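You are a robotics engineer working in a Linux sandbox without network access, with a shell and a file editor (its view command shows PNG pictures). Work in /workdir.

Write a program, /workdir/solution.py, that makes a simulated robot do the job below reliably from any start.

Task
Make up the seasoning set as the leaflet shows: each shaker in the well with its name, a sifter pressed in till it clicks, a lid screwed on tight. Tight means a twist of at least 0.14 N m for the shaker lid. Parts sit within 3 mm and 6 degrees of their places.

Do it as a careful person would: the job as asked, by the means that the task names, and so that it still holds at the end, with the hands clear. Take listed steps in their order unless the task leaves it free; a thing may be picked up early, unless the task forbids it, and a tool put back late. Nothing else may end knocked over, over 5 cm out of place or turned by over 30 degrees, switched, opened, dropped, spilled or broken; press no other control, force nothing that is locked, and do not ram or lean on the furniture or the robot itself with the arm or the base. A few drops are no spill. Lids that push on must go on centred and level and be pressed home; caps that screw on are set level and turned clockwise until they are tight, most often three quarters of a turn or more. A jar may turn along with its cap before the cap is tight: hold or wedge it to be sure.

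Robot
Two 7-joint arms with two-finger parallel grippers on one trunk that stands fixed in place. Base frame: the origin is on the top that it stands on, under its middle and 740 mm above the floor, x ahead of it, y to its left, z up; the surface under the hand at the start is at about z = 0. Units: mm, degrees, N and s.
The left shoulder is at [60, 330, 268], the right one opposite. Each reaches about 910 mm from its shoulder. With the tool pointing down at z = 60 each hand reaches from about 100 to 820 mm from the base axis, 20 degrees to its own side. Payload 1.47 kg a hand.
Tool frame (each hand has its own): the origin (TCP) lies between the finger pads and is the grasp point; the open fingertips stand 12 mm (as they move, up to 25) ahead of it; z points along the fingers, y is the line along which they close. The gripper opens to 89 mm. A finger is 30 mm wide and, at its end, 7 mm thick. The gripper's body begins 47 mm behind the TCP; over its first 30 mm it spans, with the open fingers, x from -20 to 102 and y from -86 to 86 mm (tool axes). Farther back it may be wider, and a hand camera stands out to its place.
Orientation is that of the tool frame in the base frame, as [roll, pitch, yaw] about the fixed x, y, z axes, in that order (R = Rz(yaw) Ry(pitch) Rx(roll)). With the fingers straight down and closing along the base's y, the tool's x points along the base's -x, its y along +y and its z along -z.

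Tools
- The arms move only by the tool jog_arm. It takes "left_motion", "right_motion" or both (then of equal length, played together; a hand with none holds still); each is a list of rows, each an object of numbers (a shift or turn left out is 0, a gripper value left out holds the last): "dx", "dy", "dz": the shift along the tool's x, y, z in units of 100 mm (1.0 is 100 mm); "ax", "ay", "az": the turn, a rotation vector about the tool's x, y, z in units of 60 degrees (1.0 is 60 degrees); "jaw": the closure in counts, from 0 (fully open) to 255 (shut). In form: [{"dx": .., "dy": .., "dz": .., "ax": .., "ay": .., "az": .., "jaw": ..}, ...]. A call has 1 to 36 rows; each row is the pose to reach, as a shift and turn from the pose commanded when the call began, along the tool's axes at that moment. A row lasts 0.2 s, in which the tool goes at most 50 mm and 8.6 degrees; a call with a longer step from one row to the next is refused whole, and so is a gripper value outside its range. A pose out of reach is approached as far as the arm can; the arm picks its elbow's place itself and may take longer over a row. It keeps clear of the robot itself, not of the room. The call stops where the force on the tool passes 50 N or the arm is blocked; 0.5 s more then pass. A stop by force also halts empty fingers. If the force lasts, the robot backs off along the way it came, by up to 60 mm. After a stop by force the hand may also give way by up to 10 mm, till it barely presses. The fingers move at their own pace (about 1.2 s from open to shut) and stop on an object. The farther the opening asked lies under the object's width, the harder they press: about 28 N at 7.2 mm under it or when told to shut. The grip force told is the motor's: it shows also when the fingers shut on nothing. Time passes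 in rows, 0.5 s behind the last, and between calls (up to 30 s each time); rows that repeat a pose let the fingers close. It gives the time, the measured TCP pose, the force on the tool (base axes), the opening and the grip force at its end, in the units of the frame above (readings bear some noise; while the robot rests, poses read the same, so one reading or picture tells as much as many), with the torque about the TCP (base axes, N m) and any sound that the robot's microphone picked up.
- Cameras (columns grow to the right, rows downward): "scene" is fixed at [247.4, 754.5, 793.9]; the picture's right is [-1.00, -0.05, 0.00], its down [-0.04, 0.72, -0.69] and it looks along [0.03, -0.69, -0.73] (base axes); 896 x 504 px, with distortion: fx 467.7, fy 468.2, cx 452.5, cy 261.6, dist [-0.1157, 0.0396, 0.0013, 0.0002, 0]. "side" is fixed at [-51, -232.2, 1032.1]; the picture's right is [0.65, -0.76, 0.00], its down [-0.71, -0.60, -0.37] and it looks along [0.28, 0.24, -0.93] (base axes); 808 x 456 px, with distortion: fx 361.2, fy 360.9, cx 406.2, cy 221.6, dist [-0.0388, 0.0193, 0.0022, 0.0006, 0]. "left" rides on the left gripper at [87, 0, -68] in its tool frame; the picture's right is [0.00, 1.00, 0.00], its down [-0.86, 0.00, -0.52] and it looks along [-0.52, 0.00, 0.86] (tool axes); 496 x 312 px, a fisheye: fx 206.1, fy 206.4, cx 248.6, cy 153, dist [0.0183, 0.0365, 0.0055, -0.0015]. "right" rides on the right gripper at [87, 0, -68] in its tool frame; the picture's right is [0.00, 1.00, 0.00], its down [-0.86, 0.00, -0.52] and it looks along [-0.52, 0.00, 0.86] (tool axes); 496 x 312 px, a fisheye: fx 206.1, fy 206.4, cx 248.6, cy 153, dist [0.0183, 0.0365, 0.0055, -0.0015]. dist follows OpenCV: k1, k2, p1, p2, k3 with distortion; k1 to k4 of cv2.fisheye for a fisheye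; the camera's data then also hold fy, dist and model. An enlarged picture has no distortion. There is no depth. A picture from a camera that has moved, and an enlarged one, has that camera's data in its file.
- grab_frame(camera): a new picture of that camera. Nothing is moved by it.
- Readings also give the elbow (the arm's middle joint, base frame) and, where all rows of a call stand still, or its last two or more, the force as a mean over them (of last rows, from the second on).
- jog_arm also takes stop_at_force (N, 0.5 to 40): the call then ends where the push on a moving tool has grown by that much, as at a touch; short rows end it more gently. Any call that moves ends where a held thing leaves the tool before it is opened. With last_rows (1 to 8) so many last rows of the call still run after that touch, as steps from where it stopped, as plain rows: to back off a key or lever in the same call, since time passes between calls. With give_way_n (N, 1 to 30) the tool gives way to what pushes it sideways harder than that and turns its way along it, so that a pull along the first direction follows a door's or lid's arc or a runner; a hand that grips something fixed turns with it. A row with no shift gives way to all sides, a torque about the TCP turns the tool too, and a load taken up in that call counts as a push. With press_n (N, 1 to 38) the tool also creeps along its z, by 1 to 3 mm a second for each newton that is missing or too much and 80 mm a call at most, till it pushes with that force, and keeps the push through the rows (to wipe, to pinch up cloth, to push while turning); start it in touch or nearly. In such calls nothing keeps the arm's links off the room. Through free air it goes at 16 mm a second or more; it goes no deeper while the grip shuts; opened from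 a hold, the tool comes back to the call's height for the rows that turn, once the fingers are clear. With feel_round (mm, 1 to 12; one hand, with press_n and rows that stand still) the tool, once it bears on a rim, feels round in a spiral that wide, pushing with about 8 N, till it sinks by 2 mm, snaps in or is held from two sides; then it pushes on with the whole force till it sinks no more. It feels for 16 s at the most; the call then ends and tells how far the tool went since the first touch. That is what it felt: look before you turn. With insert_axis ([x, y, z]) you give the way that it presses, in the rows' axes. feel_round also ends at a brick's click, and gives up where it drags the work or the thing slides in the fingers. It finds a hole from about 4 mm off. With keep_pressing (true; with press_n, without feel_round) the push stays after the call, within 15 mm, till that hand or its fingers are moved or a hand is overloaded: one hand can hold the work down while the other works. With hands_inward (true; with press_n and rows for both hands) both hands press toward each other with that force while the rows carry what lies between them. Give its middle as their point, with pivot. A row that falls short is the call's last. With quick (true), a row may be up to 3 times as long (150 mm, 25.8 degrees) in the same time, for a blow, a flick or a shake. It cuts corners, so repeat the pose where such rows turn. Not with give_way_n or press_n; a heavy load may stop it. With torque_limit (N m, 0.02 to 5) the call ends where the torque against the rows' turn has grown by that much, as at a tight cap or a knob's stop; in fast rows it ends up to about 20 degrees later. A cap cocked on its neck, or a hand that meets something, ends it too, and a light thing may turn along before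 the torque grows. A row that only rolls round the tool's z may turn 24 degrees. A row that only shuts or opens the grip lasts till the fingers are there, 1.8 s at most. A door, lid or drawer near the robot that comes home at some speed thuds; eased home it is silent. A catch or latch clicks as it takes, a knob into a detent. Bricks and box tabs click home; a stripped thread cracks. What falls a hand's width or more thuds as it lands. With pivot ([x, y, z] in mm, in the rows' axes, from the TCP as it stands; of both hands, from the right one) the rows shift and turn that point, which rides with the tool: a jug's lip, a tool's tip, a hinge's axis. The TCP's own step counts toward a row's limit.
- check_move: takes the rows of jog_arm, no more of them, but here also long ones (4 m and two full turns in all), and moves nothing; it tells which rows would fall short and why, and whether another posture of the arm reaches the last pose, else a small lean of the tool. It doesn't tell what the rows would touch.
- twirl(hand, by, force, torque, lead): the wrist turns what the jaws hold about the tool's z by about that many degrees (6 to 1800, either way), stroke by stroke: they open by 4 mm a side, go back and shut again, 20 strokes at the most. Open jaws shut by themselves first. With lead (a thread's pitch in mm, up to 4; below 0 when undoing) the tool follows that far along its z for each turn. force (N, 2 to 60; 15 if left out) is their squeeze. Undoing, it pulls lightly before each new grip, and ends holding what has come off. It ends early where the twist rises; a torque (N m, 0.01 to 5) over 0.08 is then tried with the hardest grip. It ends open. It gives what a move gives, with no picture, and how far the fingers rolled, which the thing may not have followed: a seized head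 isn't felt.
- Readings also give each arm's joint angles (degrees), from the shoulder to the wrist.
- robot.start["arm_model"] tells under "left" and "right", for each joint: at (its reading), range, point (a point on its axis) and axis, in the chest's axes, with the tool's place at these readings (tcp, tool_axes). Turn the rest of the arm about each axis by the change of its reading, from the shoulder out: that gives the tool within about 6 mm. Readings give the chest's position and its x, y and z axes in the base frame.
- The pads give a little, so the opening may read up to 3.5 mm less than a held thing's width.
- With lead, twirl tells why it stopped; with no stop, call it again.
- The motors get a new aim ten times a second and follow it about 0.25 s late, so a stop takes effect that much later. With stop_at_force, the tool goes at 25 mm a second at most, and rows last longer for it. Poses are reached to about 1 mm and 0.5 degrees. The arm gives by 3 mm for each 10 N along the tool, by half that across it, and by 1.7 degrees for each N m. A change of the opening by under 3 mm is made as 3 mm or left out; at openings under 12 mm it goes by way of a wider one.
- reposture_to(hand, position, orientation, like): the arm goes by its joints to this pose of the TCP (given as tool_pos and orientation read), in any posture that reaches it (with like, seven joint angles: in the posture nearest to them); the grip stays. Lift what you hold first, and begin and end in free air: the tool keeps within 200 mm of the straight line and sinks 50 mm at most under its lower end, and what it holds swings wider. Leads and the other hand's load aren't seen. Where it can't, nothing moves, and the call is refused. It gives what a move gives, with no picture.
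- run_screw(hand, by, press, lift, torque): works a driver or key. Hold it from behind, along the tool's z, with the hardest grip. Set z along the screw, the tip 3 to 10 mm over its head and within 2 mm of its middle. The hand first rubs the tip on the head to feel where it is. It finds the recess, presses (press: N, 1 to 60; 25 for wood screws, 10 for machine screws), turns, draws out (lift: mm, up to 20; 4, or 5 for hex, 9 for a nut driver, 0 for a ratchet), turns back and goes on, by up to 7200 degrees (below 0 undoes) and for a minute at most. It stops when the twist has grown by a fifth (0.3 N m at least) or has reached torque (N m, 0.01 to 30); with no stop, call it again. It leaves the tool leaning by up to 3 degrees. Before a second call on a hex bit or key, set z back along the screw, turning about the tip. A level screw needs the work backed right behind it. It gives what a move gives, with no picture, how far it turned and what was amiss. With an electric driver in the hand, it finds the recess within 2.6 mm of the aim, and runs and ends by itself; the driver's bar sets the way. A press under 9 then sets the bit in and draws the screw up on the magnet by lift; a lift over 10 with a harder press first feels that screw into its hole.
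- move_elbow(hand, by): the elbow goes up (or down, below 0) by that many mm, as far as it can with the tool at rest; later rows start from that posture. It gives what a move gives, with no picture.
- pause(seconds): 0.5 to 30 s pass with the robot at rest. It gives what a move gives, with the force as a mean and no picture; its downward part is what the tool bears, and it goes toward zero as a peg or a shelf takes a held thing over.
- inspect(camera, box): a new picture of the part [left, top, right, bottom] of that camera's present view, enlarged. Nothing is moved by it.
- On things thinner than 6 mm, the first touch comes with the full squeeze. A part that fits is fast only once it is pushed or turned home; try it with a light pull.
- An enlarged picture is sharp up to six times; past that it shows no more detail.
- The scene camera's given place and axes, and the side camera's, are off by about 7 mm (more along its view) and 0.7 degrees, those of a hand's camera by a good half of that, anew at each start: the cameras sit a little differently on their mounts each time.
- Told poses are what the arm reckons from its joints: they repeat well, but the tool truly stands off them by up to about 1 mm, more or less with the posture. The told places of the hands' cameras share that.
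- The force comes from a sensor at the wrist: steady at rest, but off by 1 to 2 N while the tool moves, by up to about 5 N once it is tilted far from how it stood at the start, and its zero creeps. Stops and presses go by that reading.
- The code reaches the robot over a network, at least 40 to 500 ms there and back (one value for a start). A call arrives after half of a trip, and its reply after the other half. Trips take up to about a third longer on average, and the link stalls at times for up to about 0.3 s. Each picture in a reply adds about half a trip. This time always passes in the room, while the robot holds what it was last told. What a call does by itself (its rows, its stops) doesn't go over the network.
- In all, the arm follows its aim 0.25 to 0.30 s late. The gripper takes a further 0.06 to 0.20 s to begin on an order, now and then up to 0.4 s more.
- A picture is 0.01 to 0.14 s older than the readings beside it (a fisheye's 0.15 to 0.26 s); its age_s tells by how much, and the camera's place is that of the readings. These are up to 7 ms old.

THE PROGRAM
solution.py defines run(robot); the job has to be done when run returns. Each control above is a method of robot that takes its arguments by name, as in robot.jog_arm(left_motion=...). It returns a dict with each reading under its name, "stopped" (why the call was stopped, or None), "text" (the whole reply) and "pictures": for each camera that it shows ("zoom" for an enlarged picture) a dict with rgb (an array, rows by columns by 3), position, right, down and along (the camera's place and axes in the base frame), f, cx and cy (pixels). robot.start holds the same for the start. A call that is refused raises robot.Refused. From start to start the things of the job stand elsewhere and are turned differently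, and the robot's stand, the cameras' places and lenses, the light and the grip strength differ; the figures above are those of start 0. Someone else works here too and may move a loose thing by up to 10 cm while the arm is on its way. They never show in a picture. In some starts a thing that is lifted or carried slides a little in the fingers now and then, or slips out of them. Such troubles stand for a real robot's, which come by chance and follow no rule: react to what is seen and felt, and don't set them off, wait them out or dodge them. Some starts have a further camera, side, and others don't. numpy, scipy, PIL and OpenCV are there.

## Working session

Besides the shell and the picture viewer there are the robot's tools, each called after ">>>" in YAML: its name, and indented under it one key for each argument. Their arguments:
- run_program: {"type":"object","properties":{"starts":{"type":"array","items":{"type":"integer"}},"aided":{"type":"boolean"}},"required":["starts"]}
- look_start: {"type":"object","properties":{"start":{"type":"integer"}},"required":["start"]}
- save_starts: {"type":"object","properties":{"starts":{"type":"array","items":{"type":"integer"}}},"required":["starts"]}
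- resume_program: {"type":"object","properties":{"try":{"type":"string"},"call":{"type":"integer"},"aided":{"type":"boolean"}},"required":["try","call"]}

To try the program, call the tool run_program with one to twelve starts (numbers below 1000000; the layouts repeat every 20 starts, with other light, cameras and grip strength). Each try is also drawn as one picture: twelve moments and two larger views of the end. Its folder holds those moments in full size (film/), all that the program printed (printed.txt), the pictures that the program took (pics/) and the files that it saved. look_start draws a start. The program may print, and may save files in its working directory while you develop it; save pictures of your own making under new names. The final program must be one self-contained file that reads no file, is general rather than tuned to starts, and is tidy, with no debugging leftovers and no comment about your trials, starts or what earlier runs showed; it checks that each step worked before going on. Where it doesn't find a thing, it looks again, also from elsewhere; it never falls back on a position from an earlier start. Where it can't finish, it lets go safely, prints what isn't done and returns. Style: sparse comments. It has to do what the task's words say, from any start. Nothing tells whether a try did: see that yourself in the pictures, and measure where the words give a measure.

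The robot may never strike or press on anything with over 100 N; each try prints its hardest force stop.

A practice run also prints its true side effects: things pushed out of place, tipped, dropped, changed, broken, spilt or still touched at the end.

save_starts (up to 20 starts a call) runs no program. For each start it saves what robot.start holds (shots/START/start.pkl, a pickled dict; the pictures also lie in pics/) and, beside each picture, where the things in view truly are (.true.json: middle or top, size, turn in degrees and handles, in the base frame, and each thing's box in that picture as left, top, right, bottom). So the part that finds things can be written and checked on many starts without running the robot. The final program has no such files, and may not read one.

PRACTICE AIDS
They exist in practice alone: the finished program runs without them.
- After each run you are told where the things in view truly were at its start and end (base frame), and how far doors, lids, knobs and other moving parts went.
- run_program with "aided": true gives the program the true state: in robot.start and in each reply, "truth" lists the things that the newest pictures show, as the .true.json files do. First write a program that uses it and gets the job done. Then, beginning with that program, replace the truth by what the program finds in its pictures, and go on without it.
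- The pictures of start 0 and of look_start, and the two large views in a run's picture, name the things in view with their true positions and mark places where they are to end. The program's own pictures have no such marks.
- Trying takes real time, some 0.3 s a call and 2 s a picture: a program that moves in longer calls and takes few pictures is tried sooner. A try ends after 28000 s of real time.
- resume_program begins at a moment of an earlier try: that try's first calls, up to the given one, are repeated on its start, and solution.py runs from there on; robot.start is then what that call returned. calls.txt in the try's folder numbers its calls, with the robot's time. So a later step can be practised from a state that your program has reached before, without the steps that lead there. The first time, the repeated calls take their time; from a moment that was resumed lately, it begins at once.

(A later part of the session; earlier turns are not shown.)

```bash
cd /workdir/dev; head -c 29000 p6_job.py
```

```text
# ---------------------------------------------------------------- the job

KINDS = ('shaker', 'sifter', 'lid')
SEAT = {'shaker': NECK_TOP - 36, 'sifter': SIFTER_TOP - 5.5, 'lid': LID_TOP - 10}  # heights of the middle, when home
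ENTRY = {'shaker': 20.0, 'sifter': 7.0, 'lid': 16.0}  # how far over its seat a part first meets what takes it
PROUD = {'shaker': 3.5, 'sifter': 4.0, 'lid': 10.0}  # how far over its seat it may stand when it is let go
REST = {'left': ((330, 560, 300), 30), 'right': ((440, -300, 300), 20)}

# The survey: the camera's place and heading, with the hand high over everything.
STATIONS = {'left': ((300, -30, -90), (460, 130, 0), (330, 130, 0), (300, 230, -90), (460, 430, 0), (300, 620, 90)),
            'right': ((300, -380, -90), (480, -200, 0), (330, -130, 0), (280, 50, 90))}
HALVES = ((90, 0, 270, 200), (226, 0, 406, 200))
SURVEY_HEIGHT = 295.0
AREAS = {'left': ((90, 110), (540, 680)), 'right': ((0, -440), (520, 170)), 'all': ((0, -440), (620, 700))}
SURE = 0.6  # the score from which a part seen in the survey is taken to be there
FAULTS = (Trouble, ArithmeticError, LookupError, ValueError)


def toward(wanted, latitude=8):
    return lambda heading: abs(wrap(heading - wanted)) / latitude


class Job:
    def __init__(self, robot):
        readings = dict(robot.start)
        self.left, self.right = self.arms = [Arm(robot, side, readings) for side in ('left', 'right')]
        self.fixtures = [post(0, 0, 56, 0, 110), post(0, 0, 30, 110, 1000), Thing('wall', (300, -590, 500), size=(2000, 200, 1000))]
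        self.fixtures += [post(*arm.chain.shoulder[:2], 66, 0, 340) for arm in self.arms]
        self.unseen = [Thing('unseen', (650, 150, 135), size=(560, 1400, 270)), Thing('unseen', (300, 150, 50), size=(700, 1400, 100))]
        self.block, self.boards, self.wells = None, [], {}
        self.stacks = {spice: [] for spice in SPICES}
        self.loose, self.doubts = [], []  # parts that lie about, and what may be such a part
        self.lost, self.swept = None, False
        self.active = self.left
        self.failures = []  # the tool's poses at which something came to nothing
        self.snags = dict.fromkeys(SPICES, 0)
        self.setbacks = 0

    # ---- what is where

    def other(self, arm):
        return self.left if arm is self.right else self.right

    def seat(self, spice, kind):
        return Thing(kind, self.block.place([WELL_X[self.wells[spice]], WELL_Y, SEAT[kind] - self.block.half[2]]), self.block.R)

    def placed(self):
        return [self.seat(spice, kind) for spice, stack in self.stacks.items() for kind in stack]

    def obstacles(self, arm, but=None):
        other = self.other(arm)
        things = self.fixtures + self.unseen + self.loose
        things += [post(*other.chain.shoulder[:2], 122, 190, 340), post(*REST[other.side][0][:2], 110, 270, 700)]
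        things += [] if self.block is None else [self.block, *self.placed()]
        return [t for t in things if t is not but]

    def unknown(self, things):
        """Leaves out the things in whose place something is known to be."""
        known = self.obstacles(self.left)
        return [thing for thing in things if all(t.distance(thing.p) > (8 if t in self.loose else 0) for t in known)]

    def lose(self, place, *likely):
        self.lost, self.doubts, self.swept = place, list(likely), False

    def waiting(self, kind):
        """The spices that are ready for a part of this kind."""
        return [spice for spice, stack in self.stacks.items() if len(stack) == KINDS.index(kind)]

    # ---- moving and looking

    def park(self, arm):
        place, heading = REST[arm.side]
        if np.linalg.norm(arm.p - place) > 10:
            arm.travel(place, facing(heading), self.obstacles(arm) + self.boards + [TABLE])

    def go(self, arm, p, R, onward=()):
        self.park(self.other(arm))
        self.active = arm
        arm.travel(p, R, self.obstacles(arm) + self.boards + [TABLE], onward)

    def first_reached(self, options, reach):
        """Goes to the first of some options that the arm gets to; neighbours are alike, so ever more are left out."""
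        reason = 'there is no pose for it'
        for k, (_, option) in zip(range(56), options):
            try:
                if k in (0, 1, 2, 3, 5, 8, 13, 21, 34, 55):
                    reach(*option)
                    return option
            except Slipped:
                raise
            except Trouble as trouble:
                reason = trouble
        raise Trouble(reason)

    def look(self, arm, target, distance, margin, wish):
        options = viewpoints(arm, target, distance, self.obstacles(arm, target) + [TABLE], wish)
        self.first_reached(options, lambda p, R: self.go(arm, p, R))
        return arm.picture(target.outline(margin))

    def look_round(self, arm, target, distance, margin):
        """Two pictures of a thing from different sides; after a setback they are taken from new ones."""
        outward = bearing(target.p - arm.chain.shoulder) + (-45, 45, 0, -90, 90)[self.setbacks % 5]
        first = self.look(arm, target, distance, margin, toward(outward, 20))
        before = heading_and_lean(arm.R)[0]
        return [first, self.look(arm, target, distance, margin, lambda h: abs(abs(wrap(h - before)) - 90) / 8)]

    def sweep(self, arm):
        views, shift = [], yawed(137 * self.setbacks)[:, 0] * 30 * bool(self.setbacks)
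        for x, y, heading in STATIONS[arm.side]:
            R = facing(heading)
            try:
                self.go(arm, at_height((x, y, 0) + shift - R @ CAMERA_AT, SURVEY_HEIGHT), R)
                views += [arm.zoom(box) for box in HALVES]
            except Trouble as trouble:
                print('left out a viewpoint:', trouble)
        return views

    def study_block(self, arm):
        """Learns how the hand's camera sits, from pictures of the block."""
        views = [self.look(arm, self.block, 345, 16, toward(heading))
                 for heading in ((90, 0, -90) if arm is self.left else (0, 90, 150))]
        heading = -110 if arm is self.left else 110
        for x in (-85, 85):
            end = Thing('end', self.block.place([x, 0, 15]), self.block.R, (130, 100, 2))
            views.append(self.look(arm, end, 235, 16, toward(heading)))
            heading = heading_and_lean(arm.R)[0]
        self.block = calibrate(arm, views, self.block)
        if self.block.match < 0.5:
            raise Trouble('the block is not seen clearly')
        return views

    def find_layout(self):
        """Finds the block and learns how the cameras sit; gives the pictures of each arm's side."""
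        left = self.sweep(self.left)
        self.block = find_large('block', left, (130, -50), (450, 320))
        if self.block.match < 0.1:
            raise Trouble('the block is not found')
        self.wells = read_wells(self.block, self.study_block(self.left))
        right = self.sweep(self.right)
        self.study_block(self.right)
        return left, right

    def survey(self):
        left, right = self.find_layout()
        leaflet = find_large('leaflet', left, (380, -100), (720, 420))
        if leaflet.match < 0.15:
            raise Trouble('the leaflet is not found')
        behind = yawed(leaflet.yaw)
        self.unseen = [leaflet, Thing('wall', leaflet.p + behind @ (0, 200, 0), behind, (2000, 200, 2000))]
        boards = [find_large('shaker board', left, (130, 230), (470, 620)), find_large('lid board', right, (130, -370), (470, 0))]
        self.boards = [board for board in boards if board.match > 0.2]
        found = self.detect('shaker', left, AREAS['left'], 10) + self.detect('lid', right, AREAS['right'], 14)
        for kind in KINDS:
            self.loose += [t for t in found if t.kind == kind and t.score > SURE][:len(SPICES)]
        self.doubts = self.unknown(found)

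    def detect(self, kind, views, area, count):
        """Shakers, or caps of both kinds, that are not yet known of; the likeliest first."""
        supports, solids = self.boards + [self.block], self.fixtures + self.placed() + self.loose
        places = grid(*area, 8 if kind == 'shaker' else 6)
        spots = np.c_[places, floor_under(places, supports) + 10]
        places = places[np.min([t.distance(spots) for t in self.obstacles(self.left)], 0) > 6]
        return self.unknown(find_shakers(views, places, count, supports) if kind == 'shaker' else
                            find_caps(views, places, count, supports, solids))

    def nearest_arm(self, point):
        return min(self.arms, key=lambda arm: abs(np.linalg.norm((point - arm.chain.shoulder)[:2]) - 430))

    def seek(self, kind):
        """Looks for a part round the place where it was lost, or else everywhere."""
        around, self.lost = self.lost, None
        if around is not None:
            area = Thing('area', at_height(around, 20), size=(260, 260, 2))
            views = self.look_round(self.nearest_arm(area.p), area, 340, 20)
            self.doubts = self.detect(kind, views, (area.p[:2] - 175, area.p[:2] + 175), 14)[:3]
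        else:
            self.swept = True
            views = self.sweep(self.left) + self.sweep(self.right)
            self.doubts = self.detect(kind, views, AREAS['all'], 30)[:5]

    def examine(self, arm, part):
        """Finds a part's pose exactly, and reads a shaker's name."""
        self.doubts = [t for t in self.doubts if t is not part]
        views = self.look_round(arm, part, 215, 20)
        if part in self.loose:
            self.loose.remove(part)
            self.lose(part.p)
        supports, solids = self.boards + [self.block], self.placed() + self.loose
        if part.name == 'seat':
            supports, solids = [post(*part.p[:2], 60, -10, part.p[2] - part.half[2])], []
        if part.kind == 'shaker':
            found = [t for t in find_shakers(views, grid(part.p[:2] - 16, part.p[:2] + 16, 8), 3, supports) if t.score > 0.55]
        else:
            found = [find_cap(views, grid(part.p[:2] - 18, part.p[:2] + 18, 3), supports, solids + self.fixtures)]
            found = [right_way_up(t, views) if t.kind == 'lid' else t for t in found if t.score > 0.7]
        found = [fit(t, views, (2, 2, 2, 4, 4, 4), (1.5, 1), solids) for t in found[:1]]
        if not found or found[0].match < 0.4 or any(t.distance(found[0].p) < 0 for t in self.placed() if t.kind == found[0].kind):
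            raise Trouble(f'the {part.kind} is not where it was thought to be')
        thing = laid_flat(found[0], views)
        self.loose = [t for t in self.loose if t.distance(thing.p) > 0] + [thing]
        if thing.kind == 'shaker':
            likeness = read_label(thing, views)
            spice = SPICES[likeness.argmax()]
            if np.ptp(np.sort(likeness)[-2:]) < 0.15 or self.stacks[spice]:
                self.failures.append((part.p, np.eye(3)))
                raise Trouble('a shaker\'s label is not readable')
            thing.name = spice
        return thing

    # ---- taking and putting down

    def destination(self, thing):
        if thing.name in SPICES:
            return thing.name
        return min(self.waiting(thing.kind), key=lambda spice: self.snags[spice] // 4)

    def disfavour(self, p, R):
        return sum((4 + 8 * (np.linalg.norm(rotvec(R.T @ tried)) < 25)) * (np.linalg.norm(p - place) < 30)
                   for place, tried in self.failures)

    def grasps(self, thing):
        well = at_height(self.seat(self.destination(thing), thing.kind).p, 100)
        return grasps(thing, {arm: self.obstacles(arm, thing) for arm in self.arms}, self.boards + [TABLE], well,
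                      lambda arm, p, R: 1.5 * (arm is not self.active) + self.disfavour(p, R))

    def fetch(self, kind, part, arm):
        """Has a close look at a part and takes it."""
        def reach(arm, load, width, opening, _):
            p, R = holding(part, load)
            self.go(arm, p - APPROACH * R[:, 2], R, [(p, R)])
            arm.grip(opening)

        part = self.examine(arm, part)
        if part.kind != kind:
            raise Trouble(f'what might have been a {kind} is a {part.kind}')
        grasp = self.first_reached(self.grasps(part), reach)
        arm = grasp.arm
        view = arm.picture(part.outline(10))
        seen = search(part, [view], (1.5, 1.5, 0, 0, 0, 0), (3, 2, 1.5), count=100)
        self.loose.remove(part)
        seen = fit(seen, [view], (2, 2, 0.3, 0, 0, 0), (1.5, 1), self.loose)
        self.lose(part.p, part)
        if seen.match < (0.4 if kind in ROUND else 0.3):
            self.failures.append(holding(part, grasp.load))
            raise Trouble(f'the {part.name} has been moved')
        for spice in self.waiting('sifter') * (kind == 'sifter'):
            if np.abs(seen.p - self.seat(spice, kind).p).max() < 4:
                arm.heard = ''
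                return self.press_sifter(arm, spice, self.seat(spice, kind).moved(at_height(seen.p, SEAT[kind])), True)
        self.take(seen, grasp)
        self.lose(None)
        arm.glide(arm.p + LIFT * UP)

    def take(self, part, grasp):
        arm, (p, R) = grasp.arm, holding(part, grasp.load)
        touched = arm.feel(p - 6 * R[:, 2], 6, 5) or arm.settle(p - 5 * R[:, 2], R, 0.8) or arm.feel(p, 4)
        if np.linalg.norm(arm.p - p) < 4.5:
            if touched:
                arm.glide(arm.p - 2.5 * R[:, 2])
            arm.grip(0)
            if -4 < arm.width - grasp.width < (2.5 if grasp.final else 9):
                arm.load = part.moved((part.p - arm.p) @ arm.R * (1, 0, 1), grasp.load.R)
                arm.gripped, arm.faults = arm.width, 0 if grasp.final else 9
                return
            arm.grip(grasp.opening)
        self.failures.append((p, R))
        arm.glide(p - APPROACH * R[:, 2])
        raise Trouble(f'the fingers did not get round the {part.name}')

    def put_down(self, arm):
        """Sets the held part on a free place, from where it can be taken in a better way."""
        def promising(rest):
            return next(self.grasps(toppled(rest)), (np.inf,))[0] < REGRASP[rest.tilt]

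        def reach(thing, *_):
            p, R = holding(thing, arm.load)
            self.go(arm, p + LIFT * UP, R, [(p, R), (p - APPROACH * R[:, 2], R)])

        choice, anywhere = itertools.tee(resting_places(arm, self.boards, self.obstacles(arm)))
        choice = (place for place in itertools.islice(choice, 80) if promising(place[1]))
        rest = self.first_reached(itertools.chain(choice, anywhere), reach)
        p, R = holding(rest.released, arm.load)
        if not arm.feel(p + 8 * UP, 4, 5):
            arm.feel(p - 12 * UP * (rest.fall == 0), 2.5, 1.5)
        rest.released.p[:2] = arm.held.p[:2]
        arm.release()
        self.loose.append(toppled(rest))
        arm.glide(arm.p - APPROACH * R[:, 2])

    # ---- fitting the parts

    def gauge_load(self, arm):
        """Sees how the held part sits in the fingers."""
        held = see_held(arm.held, arm.picture(arm.held.outline(8)), arm.R)
        if held.match > 0.4:
            arm.load = held.moved((held.p - arm.p) @ arm.R, arm.R.T @ held.R)
        if held.match < 0.4 or slant(arm.load.R) > (12 if held.kind == 'shaker' else 7):
            arm.faults = 9
            raise Trouble(f'the {held.name} does not sit well in the fingers')

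    def gauge_seat(self, arm, spice, kind):
        """Sees where a part has to go."""
        seat = self.seat(spice, kind)
        if kind == 'shaker':
            view = arm.picture(seat.place(lattice((-100, -62, -16), (100, 38, -16), 50)))
            seen = search(self.block, [view], (2, 2, 0, 0, 0, 1), (5, 4, 3, 2), count=100)
            seen = fit(seen, [view], (3, 3, 1.5, 0.3, 0.3, 2), (2, 1.2, 0.8), [arm.held] + self.placed())
            seat = Thing(kind, seen.place([WELL_X[self.wells[spice]], WELL_Y, 15]) + UP * (SEAT[kind] - 30), yawed(seen.yaw))
        else:
            mark = Thing('neck', at_height(seat.p, NECK_TOP)) if kind == 'sifter' else self.seat(spice, 'sifter')
            seen = see_level(mark, arm.picture(mark.outline(12)), 8)
            seat.p += seen.p - mark.p
        if seen.match < 0.4:
            self.find_block(arm)
            raise Trouble(f'the place for the {spice} {kind} was not where it had been')
        seat.p[2] = SEAT[kind]
        if kind == 'shaker':
            self.block = self.block.moved(at_height(seen.p, self.block.p[2]), yawed(seen.yaw))
        return seat

    def find_block(self, arm):
        area = Thing('area', self.block.p + 90 * UP, self.block.R, (400, 250, 2))
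        views = self.look_round(arm, area, 330, 0)
        block = find_large('block', views, self.block.p[:2] - 120, self.block.p[:2] + 120)
        if block.match > 0.3:
            self.block = block

    def insert(self, arm):
        """Lowers the held part into its well, or into or over its shaker's neck, and lets go of it."""
        kind, spice = arm.load.kind, self.destination(arm.load)
        seat, obstacles = self.seat(spice, kind), self.obstacles(arm)

        def poses(turn):
            p, R = holding(seat.moved(seat.p, yawed(turn) @ seat.R), arm.load)
            return [(p + (ENTRY[kind] + 25) * UP - 50 * R[:, 0], R), (p + (ENTRY[kind] + 8) * UP, R), (p + 6 * UP, R)]

        def more(turn):
            (beside, R), _, (home, _) = run = poses(turn)
            cost = max(arm.chain.strain(*pose) for pose in run) + 6 * abs(R[:, 0] @ seat.R[:, 0]) ** 2
            cost += squeeze(gap(arm.shape() @ R.T + beside, obstacles), CLEARANCE, 22)
            cost += squeeze(gap(HAND_BODY @ R.T + home, obstacles), 8, 25) + self.disfavour(home, R) / 4
            if kind == 'lid' and cost < np.inf:
                cost += max(arm.chain.roll(arm.chain.easiest(home, R)) - 40, 0) / 4
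            return cost

        def reach(turn):
            beside, *onward = poses(turn)
            self.go(arm, *beside, onward)

        arm.faults += 1
        self.snags[spice] += 1
        self.first_reached(cheapest([(0, (turn,)) for turn in range(0, 360, 15 if kind in ROUND else 90)], more), reach)
        self.gauge_load(arm)
        seat, held = self.gauge_seat(arm, spice, kind), arm.held
        level = rv(-lean_of(held.R[:, 2])) @ held.R
        seat.R = level if kind in ROUND else yawed(held.yaw + wrap(seat.yaw - held.yaw, 90))
        p, R = holding(seat, arm.load)
        p += 1.2 * yawed(137 * self.setbacks)[:, 0] * (arm.faults > 2)
        entry = p + ENTRY[kind] * UP
        arm.glide(entry + 9 * UP, R)
        arm.feel(entry + 3 * UP, 4)
        arm.settle(entry + 3 * UP, R)
        arm.heard = ''
        arm.feel(p - 3 * UP, 3.5, 1.5)
        if arm.p[2] - p[2] > (2.5 if kind == 'sifter' else PROUD[kind]):
            arm.jog([{}] * 6, press_n=6)
            if kind == 'shaker' and PROUD[kind] < arm.p[2] - p[2] < ENTRY[kind] - 5:
                arm.feel(at_height(arm.p, p[2] - 3), 3.5, 1.5)
        if arm.p[2] - p[2] > PROUD[kind]:
            self.failures.append((p, R))
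            arm.glide(entry + 20 * UP)
            raise Trouble(f'the {held.name} did not go in')
        self.lose(seat.p, self.on_seat(spice, kind))
        arm.release()
        if kind == 'shaker':
            self.done(spice, kind)
            arm.glide(arm.p + APPROACH * UP)
        elif kind == 'sifter':
            self.press_sifter(arm, spice, seat, False)
        else:
            self.screw_lid(arm, spice)

    def on_seat(self, spice, kind):
        """A part as it would lie loosely in its place."""
        seat = self.seat(spice, kind)
        return Thing(kind, seat.p + UP * PROUD[kind] / 2, seat.R, name='seat')

    def done(self, spice, kind):
        self.stacks[spice].append(kind)
        self.snags[spice] = 0
        self.lose(None)

    def press_sifter(self, arm, spice, seat, seen):
        """Presses till the click. One that is seen in its neck and takes the hardest push in silence was home before."""
        top = seat.p + UP * (seat.half[2] + tip_reach(0))
        R = facing(heading_and_lean(arm.R)[0])
        arm.glide(top + 14 * UP, R)
        arm.grip(0)
        arm.settle(top + 8 * UP, R)
        arm.feel(top - 2 * UP, 4, 1.5)
        for force in (18, 26, 34):
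            if not re.search('snap|click', arm.heard):
                arm.jog([{}] * 5, press_n=force)
        home = seen or re.search('snap|click', arm.heard)
        if home:
            self.done(spice, 'sifter')
        arm.glide(top + 30 * UP, R)
        arm.grip(54)
        if not home:
            raise Trouble(f'the {spice} sifter did not click')

    def screw_lid(self, arm, spice):
        """Turns the lid tight. One that binds early or never does is taken off again."""
        rolled = 0.0
        for _ in range(2):
            text = arm.call('twirl', hand=arm.side, by=720, force=20, torque=LID_TORQUE, lead=THREAD_PITCH)['text']
            rolled += sum(map(float, re.findall(r'fingers rolled: (-?[\d.]+)', text)))
            tight = 'rose to the torque' in text
            if tight:
                break
        if tight and rolled > 270:
            self.done(spice, 'lid')
        else:
            arm.call('twirl', hand=arm.side, by=-900, force=30, torque=3 * LID_TORQUE, lead=-THREAD_PITCH)
            arm.grip(54)
        arm.glide(arm.p + 45 * UP)
        if spice in self.waiting('lid'):
            raise Trouble(f'the {spice} lid did not come tight')

    # ---- the whole

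    def advance(self, kind):
        """Does the next piece of work on the parts of one kind."""
        arm = next((arm for arm in self.arms if arm.load is not None), None)
        parts = [t for t in self.loose if t.kind == kind]
        missing = len(parts) < len(self.waiting(kind))
        doubts = [t for t in self.doubts if (t.kind in ROUND) == (kind in ROUND)]
        if arm:
            (self.insert if arm.faults < 4 else self.put_down)(arm)
        elif missing and doubts:
            part = max(doubts, key=lambda t: t.score + 0.3 * (t.kind == kind))
            self.fetch(kind, part, self.nearest_arm(part.p))
        elif missing and (self.lost is not None or not self.swept or not parts):
            self.seek(kind)
        else:
            _, grasp, part = min(((*next(self.grasps(t), (np.inf, None)), t) for t in parts), key=lambda plan: plan[0])
            self.fetch(kind, part, grasp.arm if grasp else self.nearest_arm(part.p))

    def attempt(self, step, *arguments):
        """Runs a step, takes note of what went wrong in it, and tells whether it worked."""
        try:
            step(*arguments)
            return True
        except FAULTS as trouble:
            print(trouble)
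            self.setbacks += 1
            if isinstance(trouble, Slipped):
                part = trouble.part
                seats = [self.on_seat(spice, part.kind) for spice in self.waiting(part.kind)]
                self.lose(part.p, *[t for t in seats if np.linalg.norm((t.p - part.p)[:2]) < 20])
            return False

    def make_up(self):
        if not any(self.attempt(self.survey) for _ in range(3)):
            return
        for kind in KINDS:
            tries = 0
            while self.waiting(kind) and tries < 40:
                before = len(self.waiting(kind))
                self.attempt(self.advance, kind)
                tries = tries + 1 if len(self.waiting(kind)) == before else 0

    def let_go(self, arm):
        """Lowers the held part till it touches something, and leaves it there."""
        arm.feel(at_height(arm.p, 20), 3, 5)
        arm.release()
        arm.glide(arm.p - APPROACH * arm.R[:, 2])

    def finish(self):
        for arm in self.arms:
            for step in (self.put_down, self.let_go):
                if arm.load is not None:
                    self.attempt(step, arm)
            self.attempt(self.park, arm)
        for spice, stack in self.stacks.items():
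            for kind in KINDS[len(stack):]:
                print(f'not done: the {spice} {kind}')


def run(robot):
    job = Job(robot)
    job.make_up()
    job.finish()
```

```bash
cd /workdir/dev; cat dbg.py x_stress.py lg.py calls.py lib.py offjob.py ed.py build.sh; ls /workdir; ls /workdir/* -d
```

```text
# ======== debugging (not part of the program)
import pickle as _pickle, time as _time, traceback as _tb, sys as _sys
np.set_printoptions(precision=1, suppress=True, linewidth=200)
_LOG = []; _T0 = _time.time(); _J = []
_NAMES = {'lid': 'shaker lid'}
def _truth(job, thing):
    th = next((e['truth'] for e in _LOG[::-1] if e['truth']), [])
    c = [t for t in th if t['name'].endswith(_NAMES.get(thing.kind, thing.kind))]
    if not c: return ''
    t = min(c, key=lambda t: np.linalg.norm(t['centre'] - thing.p))
    return ' | truth %s d=%s tilt %s yaw %s' % (t['name'], thing.p - t['centre'], t['tilt'], t['yaw'])
def _say(t): return '%s %s tilt %.1f yaw %.1f s%.2f m%.2f' % (t.name, t.p, t.tilt, t.yaw, t.score, t.match)
_call = Arm.call
def _logged(self, control, **a):
    where = [f.name for f in _tb.extract_stack()[:-1]]
    where = '/'.join(w for w in where[where.index('_main') + 2:] if w not in ('make_up', 'advance', 'first_reached', '<lambda>', 'reach', 'jog', 'line', 'wrapped', '_adv', '_adv1', '_call2', '_fl', 'attempt', '<genexpr>', '_logged', '<listcomp>'))
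    load = None if self.load is None else (self.load.kind, self.load.p.copy(), self.load.R.copy())
    try:
        r = _call(self, control, **a)
    except Trouble as e:
        print('   !!', where, control, str(e.args[0])[:300]); raise
    finally:
        _LOG.append(dict(where=where, control=control, side=self.side, p=self.p, R=self.R, width=self.width, q=self.joints, load=load, mount=self.mount.copy(),
                         t=self.readings['time'], force=self.readings[self.side + '_wrist_force'], stopped=self.readings['stopped'], truth=self.readings.get('truth'), text=self.readings['text'],
                         args=a, picture=self.readings['pictures'].get('zoom') if control == 'inspect' else None))
    extra = [l for l in r['text'].split('\n') if re.match('heard|fingers rolled|strokes|.*leant|.*hardest', l) and 'so far' not in l]
    if (r['stopped'] and 'as much as was asked' not in r['stopped']) or extra: print('   #%d' % len(_LOG), where, control, self.p, 'w', self.width, (r['stopped'] or '')[:150], extra)
    return r
Arm.call = _logged
def _wrap(name, after):
    f = getattr(Job, name)
    def wrapped(self, *a, **k):
        t = _time.process_time(); r = f(self, *a, **k)
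        print('#%d t%.0f cpu%.1f %s:' % (len(_LOG), self.left.readings['time'], _time.process_time() - t, name), after(self, r, *a)); return r
    setattr(Job, name, wrapped)
def _loadsay(arm): return 'load %s lean %s' % (arm.load.p, lean_of(FLIP @ arm.load.R[:, 2])[:2])
_wrap('survey', lambda j, r: '%s %s %s\n  ' % (j.wells, j.left.mount, j.right.mount) + '\n  '.join(_say(t) for t in [j.block] + j.unseen[:1] + j.boards + j.loose) + '\n  doubts ' + '; '.join(_say(t) for t in j.doubts))
_wrap('examine', lambda j, r, arm, part: arm.side + ' ' + _say(r) + _truth(j, r))
_wrap('take', lambda j, r, part, g: '%s p %s head %.0f slant %.0f w %.1f seen m%.2f %s' % (g.arm.side, g.arm.p, heading_and_lean(g.arm.R)[0], slant(g.arm.R), g.arm.width, part.match, _loadsay(g.arm)))
_wrap('put_down', lambda j, r, arm: _say(j.loose[-1]) + ' slant %.0f' % slant(arm.R))
_wrap('seek', lambda j, r, kind: '%s swept %s\n  ' % (kind, j.swept) + '\n  '.join(_say(t) + _truth(j, t) for t in j.doubts))
_wrap('done', lambda j, r, spice, kind: '%s %s' % (spice, kind))
_wrap('gauge_load', lambda j, r, arm: _loadsay(arm) + _truth(j, arm.held))
_wrap('gauge_seat', lambda j, r, arm, spice, kind: '%s %s head %.0f' % (spice, r.p, heading_and_lean(arm.R)[0]))
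_feel = Arm.feel
def _fl(self, p, force, step=2.0):
    r = _feel(self, p, force, step)
    if force == 3.5: print('   felt down to', self.held.p, 'short of goal', self.p - p, 'F', self.readings[self.side + '_wrist_force'], _truth(_J[0], self.held))
    return r
Arm.feel = _fl
_init = Job.__init__
def _ini(self, robot): _J.append(self); _init(self, robot)
Job.__init__ = _ini
_STATES = []
def _plain(t): return None if t is None else (t.kind, t.p.copy(), t.R.copy(), 2 * t.half, t.name)
_advance = Job.advance
def _adv(self, kind):
    _STATES.append(dict(k=len(_LOG), kind=kind, block=_plain(self.block), wells=self.wells, stacks={s: list(v) for s, v in self.stacks.items()}, failures=list(self.failures),
                        setbacks=self.setbacks, **{n: [_plain(t) for t in getattr(self, n)] for n in ('loose', 'boards', 'unseen')},
                        readings={k: v for k, v in self.left.readings.items() if k.startswith(('left', 'right'))}, loads=[_plain(a.load) for a in self.arms], mounts=[a.mount.copy() for a in self.arms]))
    if _time.time() - _T0 > _LIMIT: raise SystemError('real time limit')
    return _advance(self, kind)
_LIMIT = 1500
_print = print
def print(*a, **k):
    _print(*a, **k)
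    if len(a) == 1 and isinstance(a[0], Exception) and not isinstance(a[0], Trouble): _tb.print_exception(a[0], file=_sys.stdout)
Job.advance = _adv
_release = Arm.release
def _rel(self):
    print('   release at', self.held.p, 'F', self.readings[self.side + '_wrist_force']); _release(self)
_main = run
_main.__code__ = _main.__code__.replace(co_name='_main')
def run(robot):
    try: _main(robot)
    except Exception: _tb.print_exc(file=_sys.stdout)
    finally:
        _pickle.dump(dict(log=_LOG, states=_STATES, start=dict(robot.start)), open('log.pkl', 'wb'))
        print('calls', len(_LOG), 'pictures', sum(e['picture'] is not None for e in _LOG), 'real', round(_time.time() - _T0), 'cpu', round(_time.process_time()))


# ======== stress test
_LIMIT = 2400
_S = dict(n=0, flipped=set(), undo=False, mute=False, dropped={})
_loads = loads
_adv0 = Job.advance
def _flip(job, kind):
    global loads
    keep = dict(LEEWAY[kind]), FALL[kind]
    good = [(c, l, w) for c, l, w in _loads(kind) if abs(slant(l.R) - 50) < 1 and w > 30 and (FLIP @ l.R[:, 2])[0] < 0] if False else [(c, l, w) for c, l, w in _loads(kind) if abs(slant(l.R) - 50) < 1 and w > 30 and (facing(0, 60) @ l.R)[2, 2] < 0]
    try:
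        loads = lambda k: good
        _adv0(job, kind)
        loads = _loads
        LEEWAY[kind], FALL[kind] = {180: 65}, 25
        arm = next(a for a in job.arms if a.load is not None)
        job.put_down(arm); print('FLIPPED', kind)
    finally:
        loads = _loads; LEEWAY[kind], FALL[kind] = keep
def _drop(job, arm):
    rng = np.random.default_rng(int(abs(job.block.p[0] * 100)) + _S['n']); _S['n'] += 1
    seat = job.seat(job.destination(arm.load), arm.load.kind)
    for _ in range(40):
        t = rng.uniform(0.3, 0.95); shaker = arm.load.kind == 'shaker'
        p = at_height(arm.p + t * (seat.p - arm.p) + rng.uniform(-15, 15, 3), rng.uniform(105, 120) + 10 * shaker)
        R = facing(heading_and_lean(arm.R)[0] + rng.uniform(-60, 60), 0 if shaker else rng.choice([0, 30, 60]))
        tcp = p - R @ arm.load.p
        if gap(arm.shape() @ R.T + tcp, job.obstacles(arm) + [TABLE]) < 8 or arm.chain.strain(tcp, R) > 6: continue
        try: job.go(arm, tcp, R); break
        except Slipped: raise
        except Trouble as t: print(t)
    print('DROP', arm.load.kind, arm.held.p, arm.held.tilt)
    arm.robot.jog_arm(**{arm.side + '_motion': [{'jaw': 255 * (1 - (arm.width + 4) / OPEN)}]})
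    arm.grip(0)
def _adv1(job, kind):
    arm = next((a for a in job.arms if a.load is not None), None)
    if kind != 'shaker' and kind not in _S['flipped'] and not arm:
        _S['flipped'].add(kind); return _flip(job, kind)
    if arm and arm.faults == 0 and _S['dropped'].get(kind, 0) < _DROPS[kind] and len(job.waiting(kind)) <= _DROPS[kind] + 1 - _S['dropped'].get(kind, 0):
        _S['dropped'][kind] = _S['dropped'].get(kind, 0) + 1; return _drop(job, arm)
    return _adv0(job, kind)
_DROPS = dict(shaker=1, sifter=1, lid=2)
Job.advance = _adv1
_call1 = Arm.call
def _call2(self, control, **a):
    r = _call1(self, control, **a)
    if not _S['mute'] and 'press_n' in a and a['press_n'] > 10:
        self.heard = ''; _S['mute'] = a['press_n'] > 30
    if control == 'twirl': print('TWIRL', a['by'], r['text'][:1500].replace('\n', ' | ') if a['by'] < 0 else '')
    if control == 'twirl' and not _S['undo']:
        _S['undo'] = True; r = dict(r); r['text'] = r['text'].replace('fingers rolled', 'x')
    return r
Arm.call = _call2
from lib import *
def getlog(run):
    r=glob.glob('/workdir/runs/%s*'%run)[0]
    d=pickle.load(open(r+'/log.pkl','rb'))
    for k,e in enumerate(d['log']): e['k']=k+1
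    final={s:[e['mount'] for e in d['log'] if e['side']==s][-1] for s in ('left','right')}
    for e in d['log']:
        if e['picture'] is not None:
            a=FakeArm(e['side']); a.mount=final[e['side']]; e['view']=lambda e=e,a=a: View(e['picture'],a,e['width'])
    return d['log']
def held_of(e):
    k,p,R=e['load']; return Thing(k,e['p']+e['R']@p,e['R']@R)
def true_near(e,kind,p):
    c=[t for t in (e['truth'] or []) if t['name'].endswith({'lid':'shaker lid'}.get(kind,kind))]
    return min(c,key=lambda t:np.linalg.norm(t['centre']-p)) if c else None
def label(img,s):
    cv2.putText(img,s,(5,22),0,0.7,(255,255,0),2); return img
from lg import *
import sys
L=getlog(sys.argv[1]); a,b=int(sys.argv[2]),int(sys.argv[3]); kind=sys.argv[4] if len(sys.argv)>4 else None
np.set_printoptions(precision=1)
for e in L[a-1:b]:
    t=true_near(e,kind,e['p']) if kind else None
    A=e['args']; m=A.get(e['side']+'_motion'); 
    d={k:v for k,v in A.items() if 'motion' not in k and k not in('hand','like','camera')}
    if m and 'jaw' in m[-1]: d['jaw']=round(m[-1]['jaw'])
    if 'position' in d: d={'to':np.round(d['position'])}
    h,l=heading_and_lean(e['R'])
    print(e['k'],'%.0f'%e['t'],e['side'][0],e['where'][-32:],e['p'],'h%.0f'%h,l[:2],'w',e['width'],'F',e['force'],d,(e['stopped'] or '')[:30],(t['centre'],t['tilt']) if t else '', re.findall('heard:.*',e['text']) or '')
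import sys, glob, time; sys.path.insert(0,'/workdir/dev')
from show import *
for f in sorted(glob.glob('/workdir/dev/p[0-5]_*.py')): exec(compile(open(f).read(), f, 'exec'))
np.set_printoptions(precision=2, suppress=True, linewidth=170)
class FakeArm:
    def __init__(s, side): s.side=side; s.mount=np.zeros(6); s.wood=np.zeros(3)
def views_of(d):
    arms={s:FakeArm(s) for s in ('left','right')}
    out=[]
    for e in d['log']:
        v=View(e['picture'],arms[e['side']],e['width']); v.tag=e['tag']; v.side=e['side']; out.append(v)
    return arms,out
def truth_of(d,name): 
    seen=[t for t in d['truth'] if t['name']==name]
    if not seen:
        for e in d['log']:
            seen=[t for t in (e['truth'] or []) if t['name']==name]
            if seen: break
    return seen
def rectify(view, thing, origin, u, v, ur, vr, res):
    U,V=np.meshgrid(np.arange(ur[0],ur[1],res)+res/2,np.arange(vr[0],vr[1],res)+res/2)
    P=thing.place(np.array(origin,float)+U[...,None]*np.array(u,float)+V[...,None]*np.array(v,float))
    return sample(view.colours,view.project(P),0.7)
CAL=pickle.load(open('/workdir/dev/cal.pkl','rb'))
def calibrated(i):
    d=load(i); arms,V=views_of(d)
    for s in arms: arms[s].mount=CAL[i,s][0].copy()
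    return d,arms,V
def draw(view, things, borders=None, col=(0,255,255), img=None):
    img=(np.clip(view.picture['rgb']*(150/np.percentile(view.picture['rgb'],95)),0,255).astype(np.uint8) if img is None else img).copy()
    for t in things:
        b=BORDERS[t.kind] if borders is None else borders
        P=t.place(b['at']); ok=(unit(view.position-P)*(b['face']@t.R.T)).sum(1)>0.15
        for u,ex in zip(view.project(P[ok]),b['exact'][ok]):
            if np.abs(u).max()<2000: cv2.circle(img,tuple((u*16).round().astype(int).tolist()),28,col if ex else (255,0,255),-1,cv2.LINE_AA,4)
    return img
from lg import *
exec(compile(open('/workdir/dev/p6_job.py').read(),'p6_job.py','exec'))
class FakeRobot:
    class Refused(Exception): pass
    def __init__(s,run): s.start=pickle.load(open(glob.glob('/workdir/runs/%s*'%run)[0]+'/log.pkl','rb'))['start']
def job_of(run,block,leaflet,boards=(),shakers=4):
    j=Job(FakeRobot(run)); j.block=Thing('block',(*block[:2],15),yawed(block[2])); j.wells={s:k for k,s in enumerate(SPICES)}
    l=Thing('leaflet',(*leaflet[:2],132.3),yawed(leaflet[2])@rv([-27,0,0])); b=yawed(l.yaw)
    j.unseen=[l,Thing('wall', l.p + b @ (0, 200, 0), b, (2000, 200, 2000))]
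    j.boards=[Thing(k,(x,y,5),yawed(a)) for k,x,y,a in boards]
    for s in SPICES[:shakers]: j.stacks[s]=['shaker']
    return j
def sub(f,a,b):
    s=open(f).read(); assert s.count(a)==1,(f,a,s.count(a)); open(f,'w').write(s.replace(a,b))
def redef(f,name,text,indent=''):
    """replace a def (up to the next def/class/comment block at the same or lower indent)"""
    import re
    L=open(f).read().split('\n')
    i=[k for k,l in enumerate(L) if l.startswith(indent+'def '+name+'(')]; assert len(i)==1,(name,i)
    i=i[0]; j=i+1
    while j<len(L) and (not L[j].strip() or L[j].startswith(indent+' ')): j+=1
    while not L[j-1].strip(): j-=1
    L[i:j]=text.strip('\n').split('\n') if text else []
    open(f,'w').write('\n'.join(L))
#!/bin/bash
# build.sh [debug files...]
cd /workdir/dev
python3 - "$@" <<'P'
import sys, glob
parts=[open(f).read().strip('\n') for f in sorted(glob.glob('p[0-9]_*.py'))+sys.argv[1:]]
open('/workdir/solution.py','w').write('\n\n\n'.join(parts)+'\n')
P
python3 -m py_compile /workdir/solution.py && wc -l /workdir/solution.py
__pycache__
bak
bak_2044
dev
pics
runs
shots
solution.py
start0
/workdir/__pycache__
/workdir/bak
/workdir/bak_2044
/workdir/dev
/workdir/pics
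/workdir/runs
/workdir/shots
/workdir/solution.py
/workdir/start0
```

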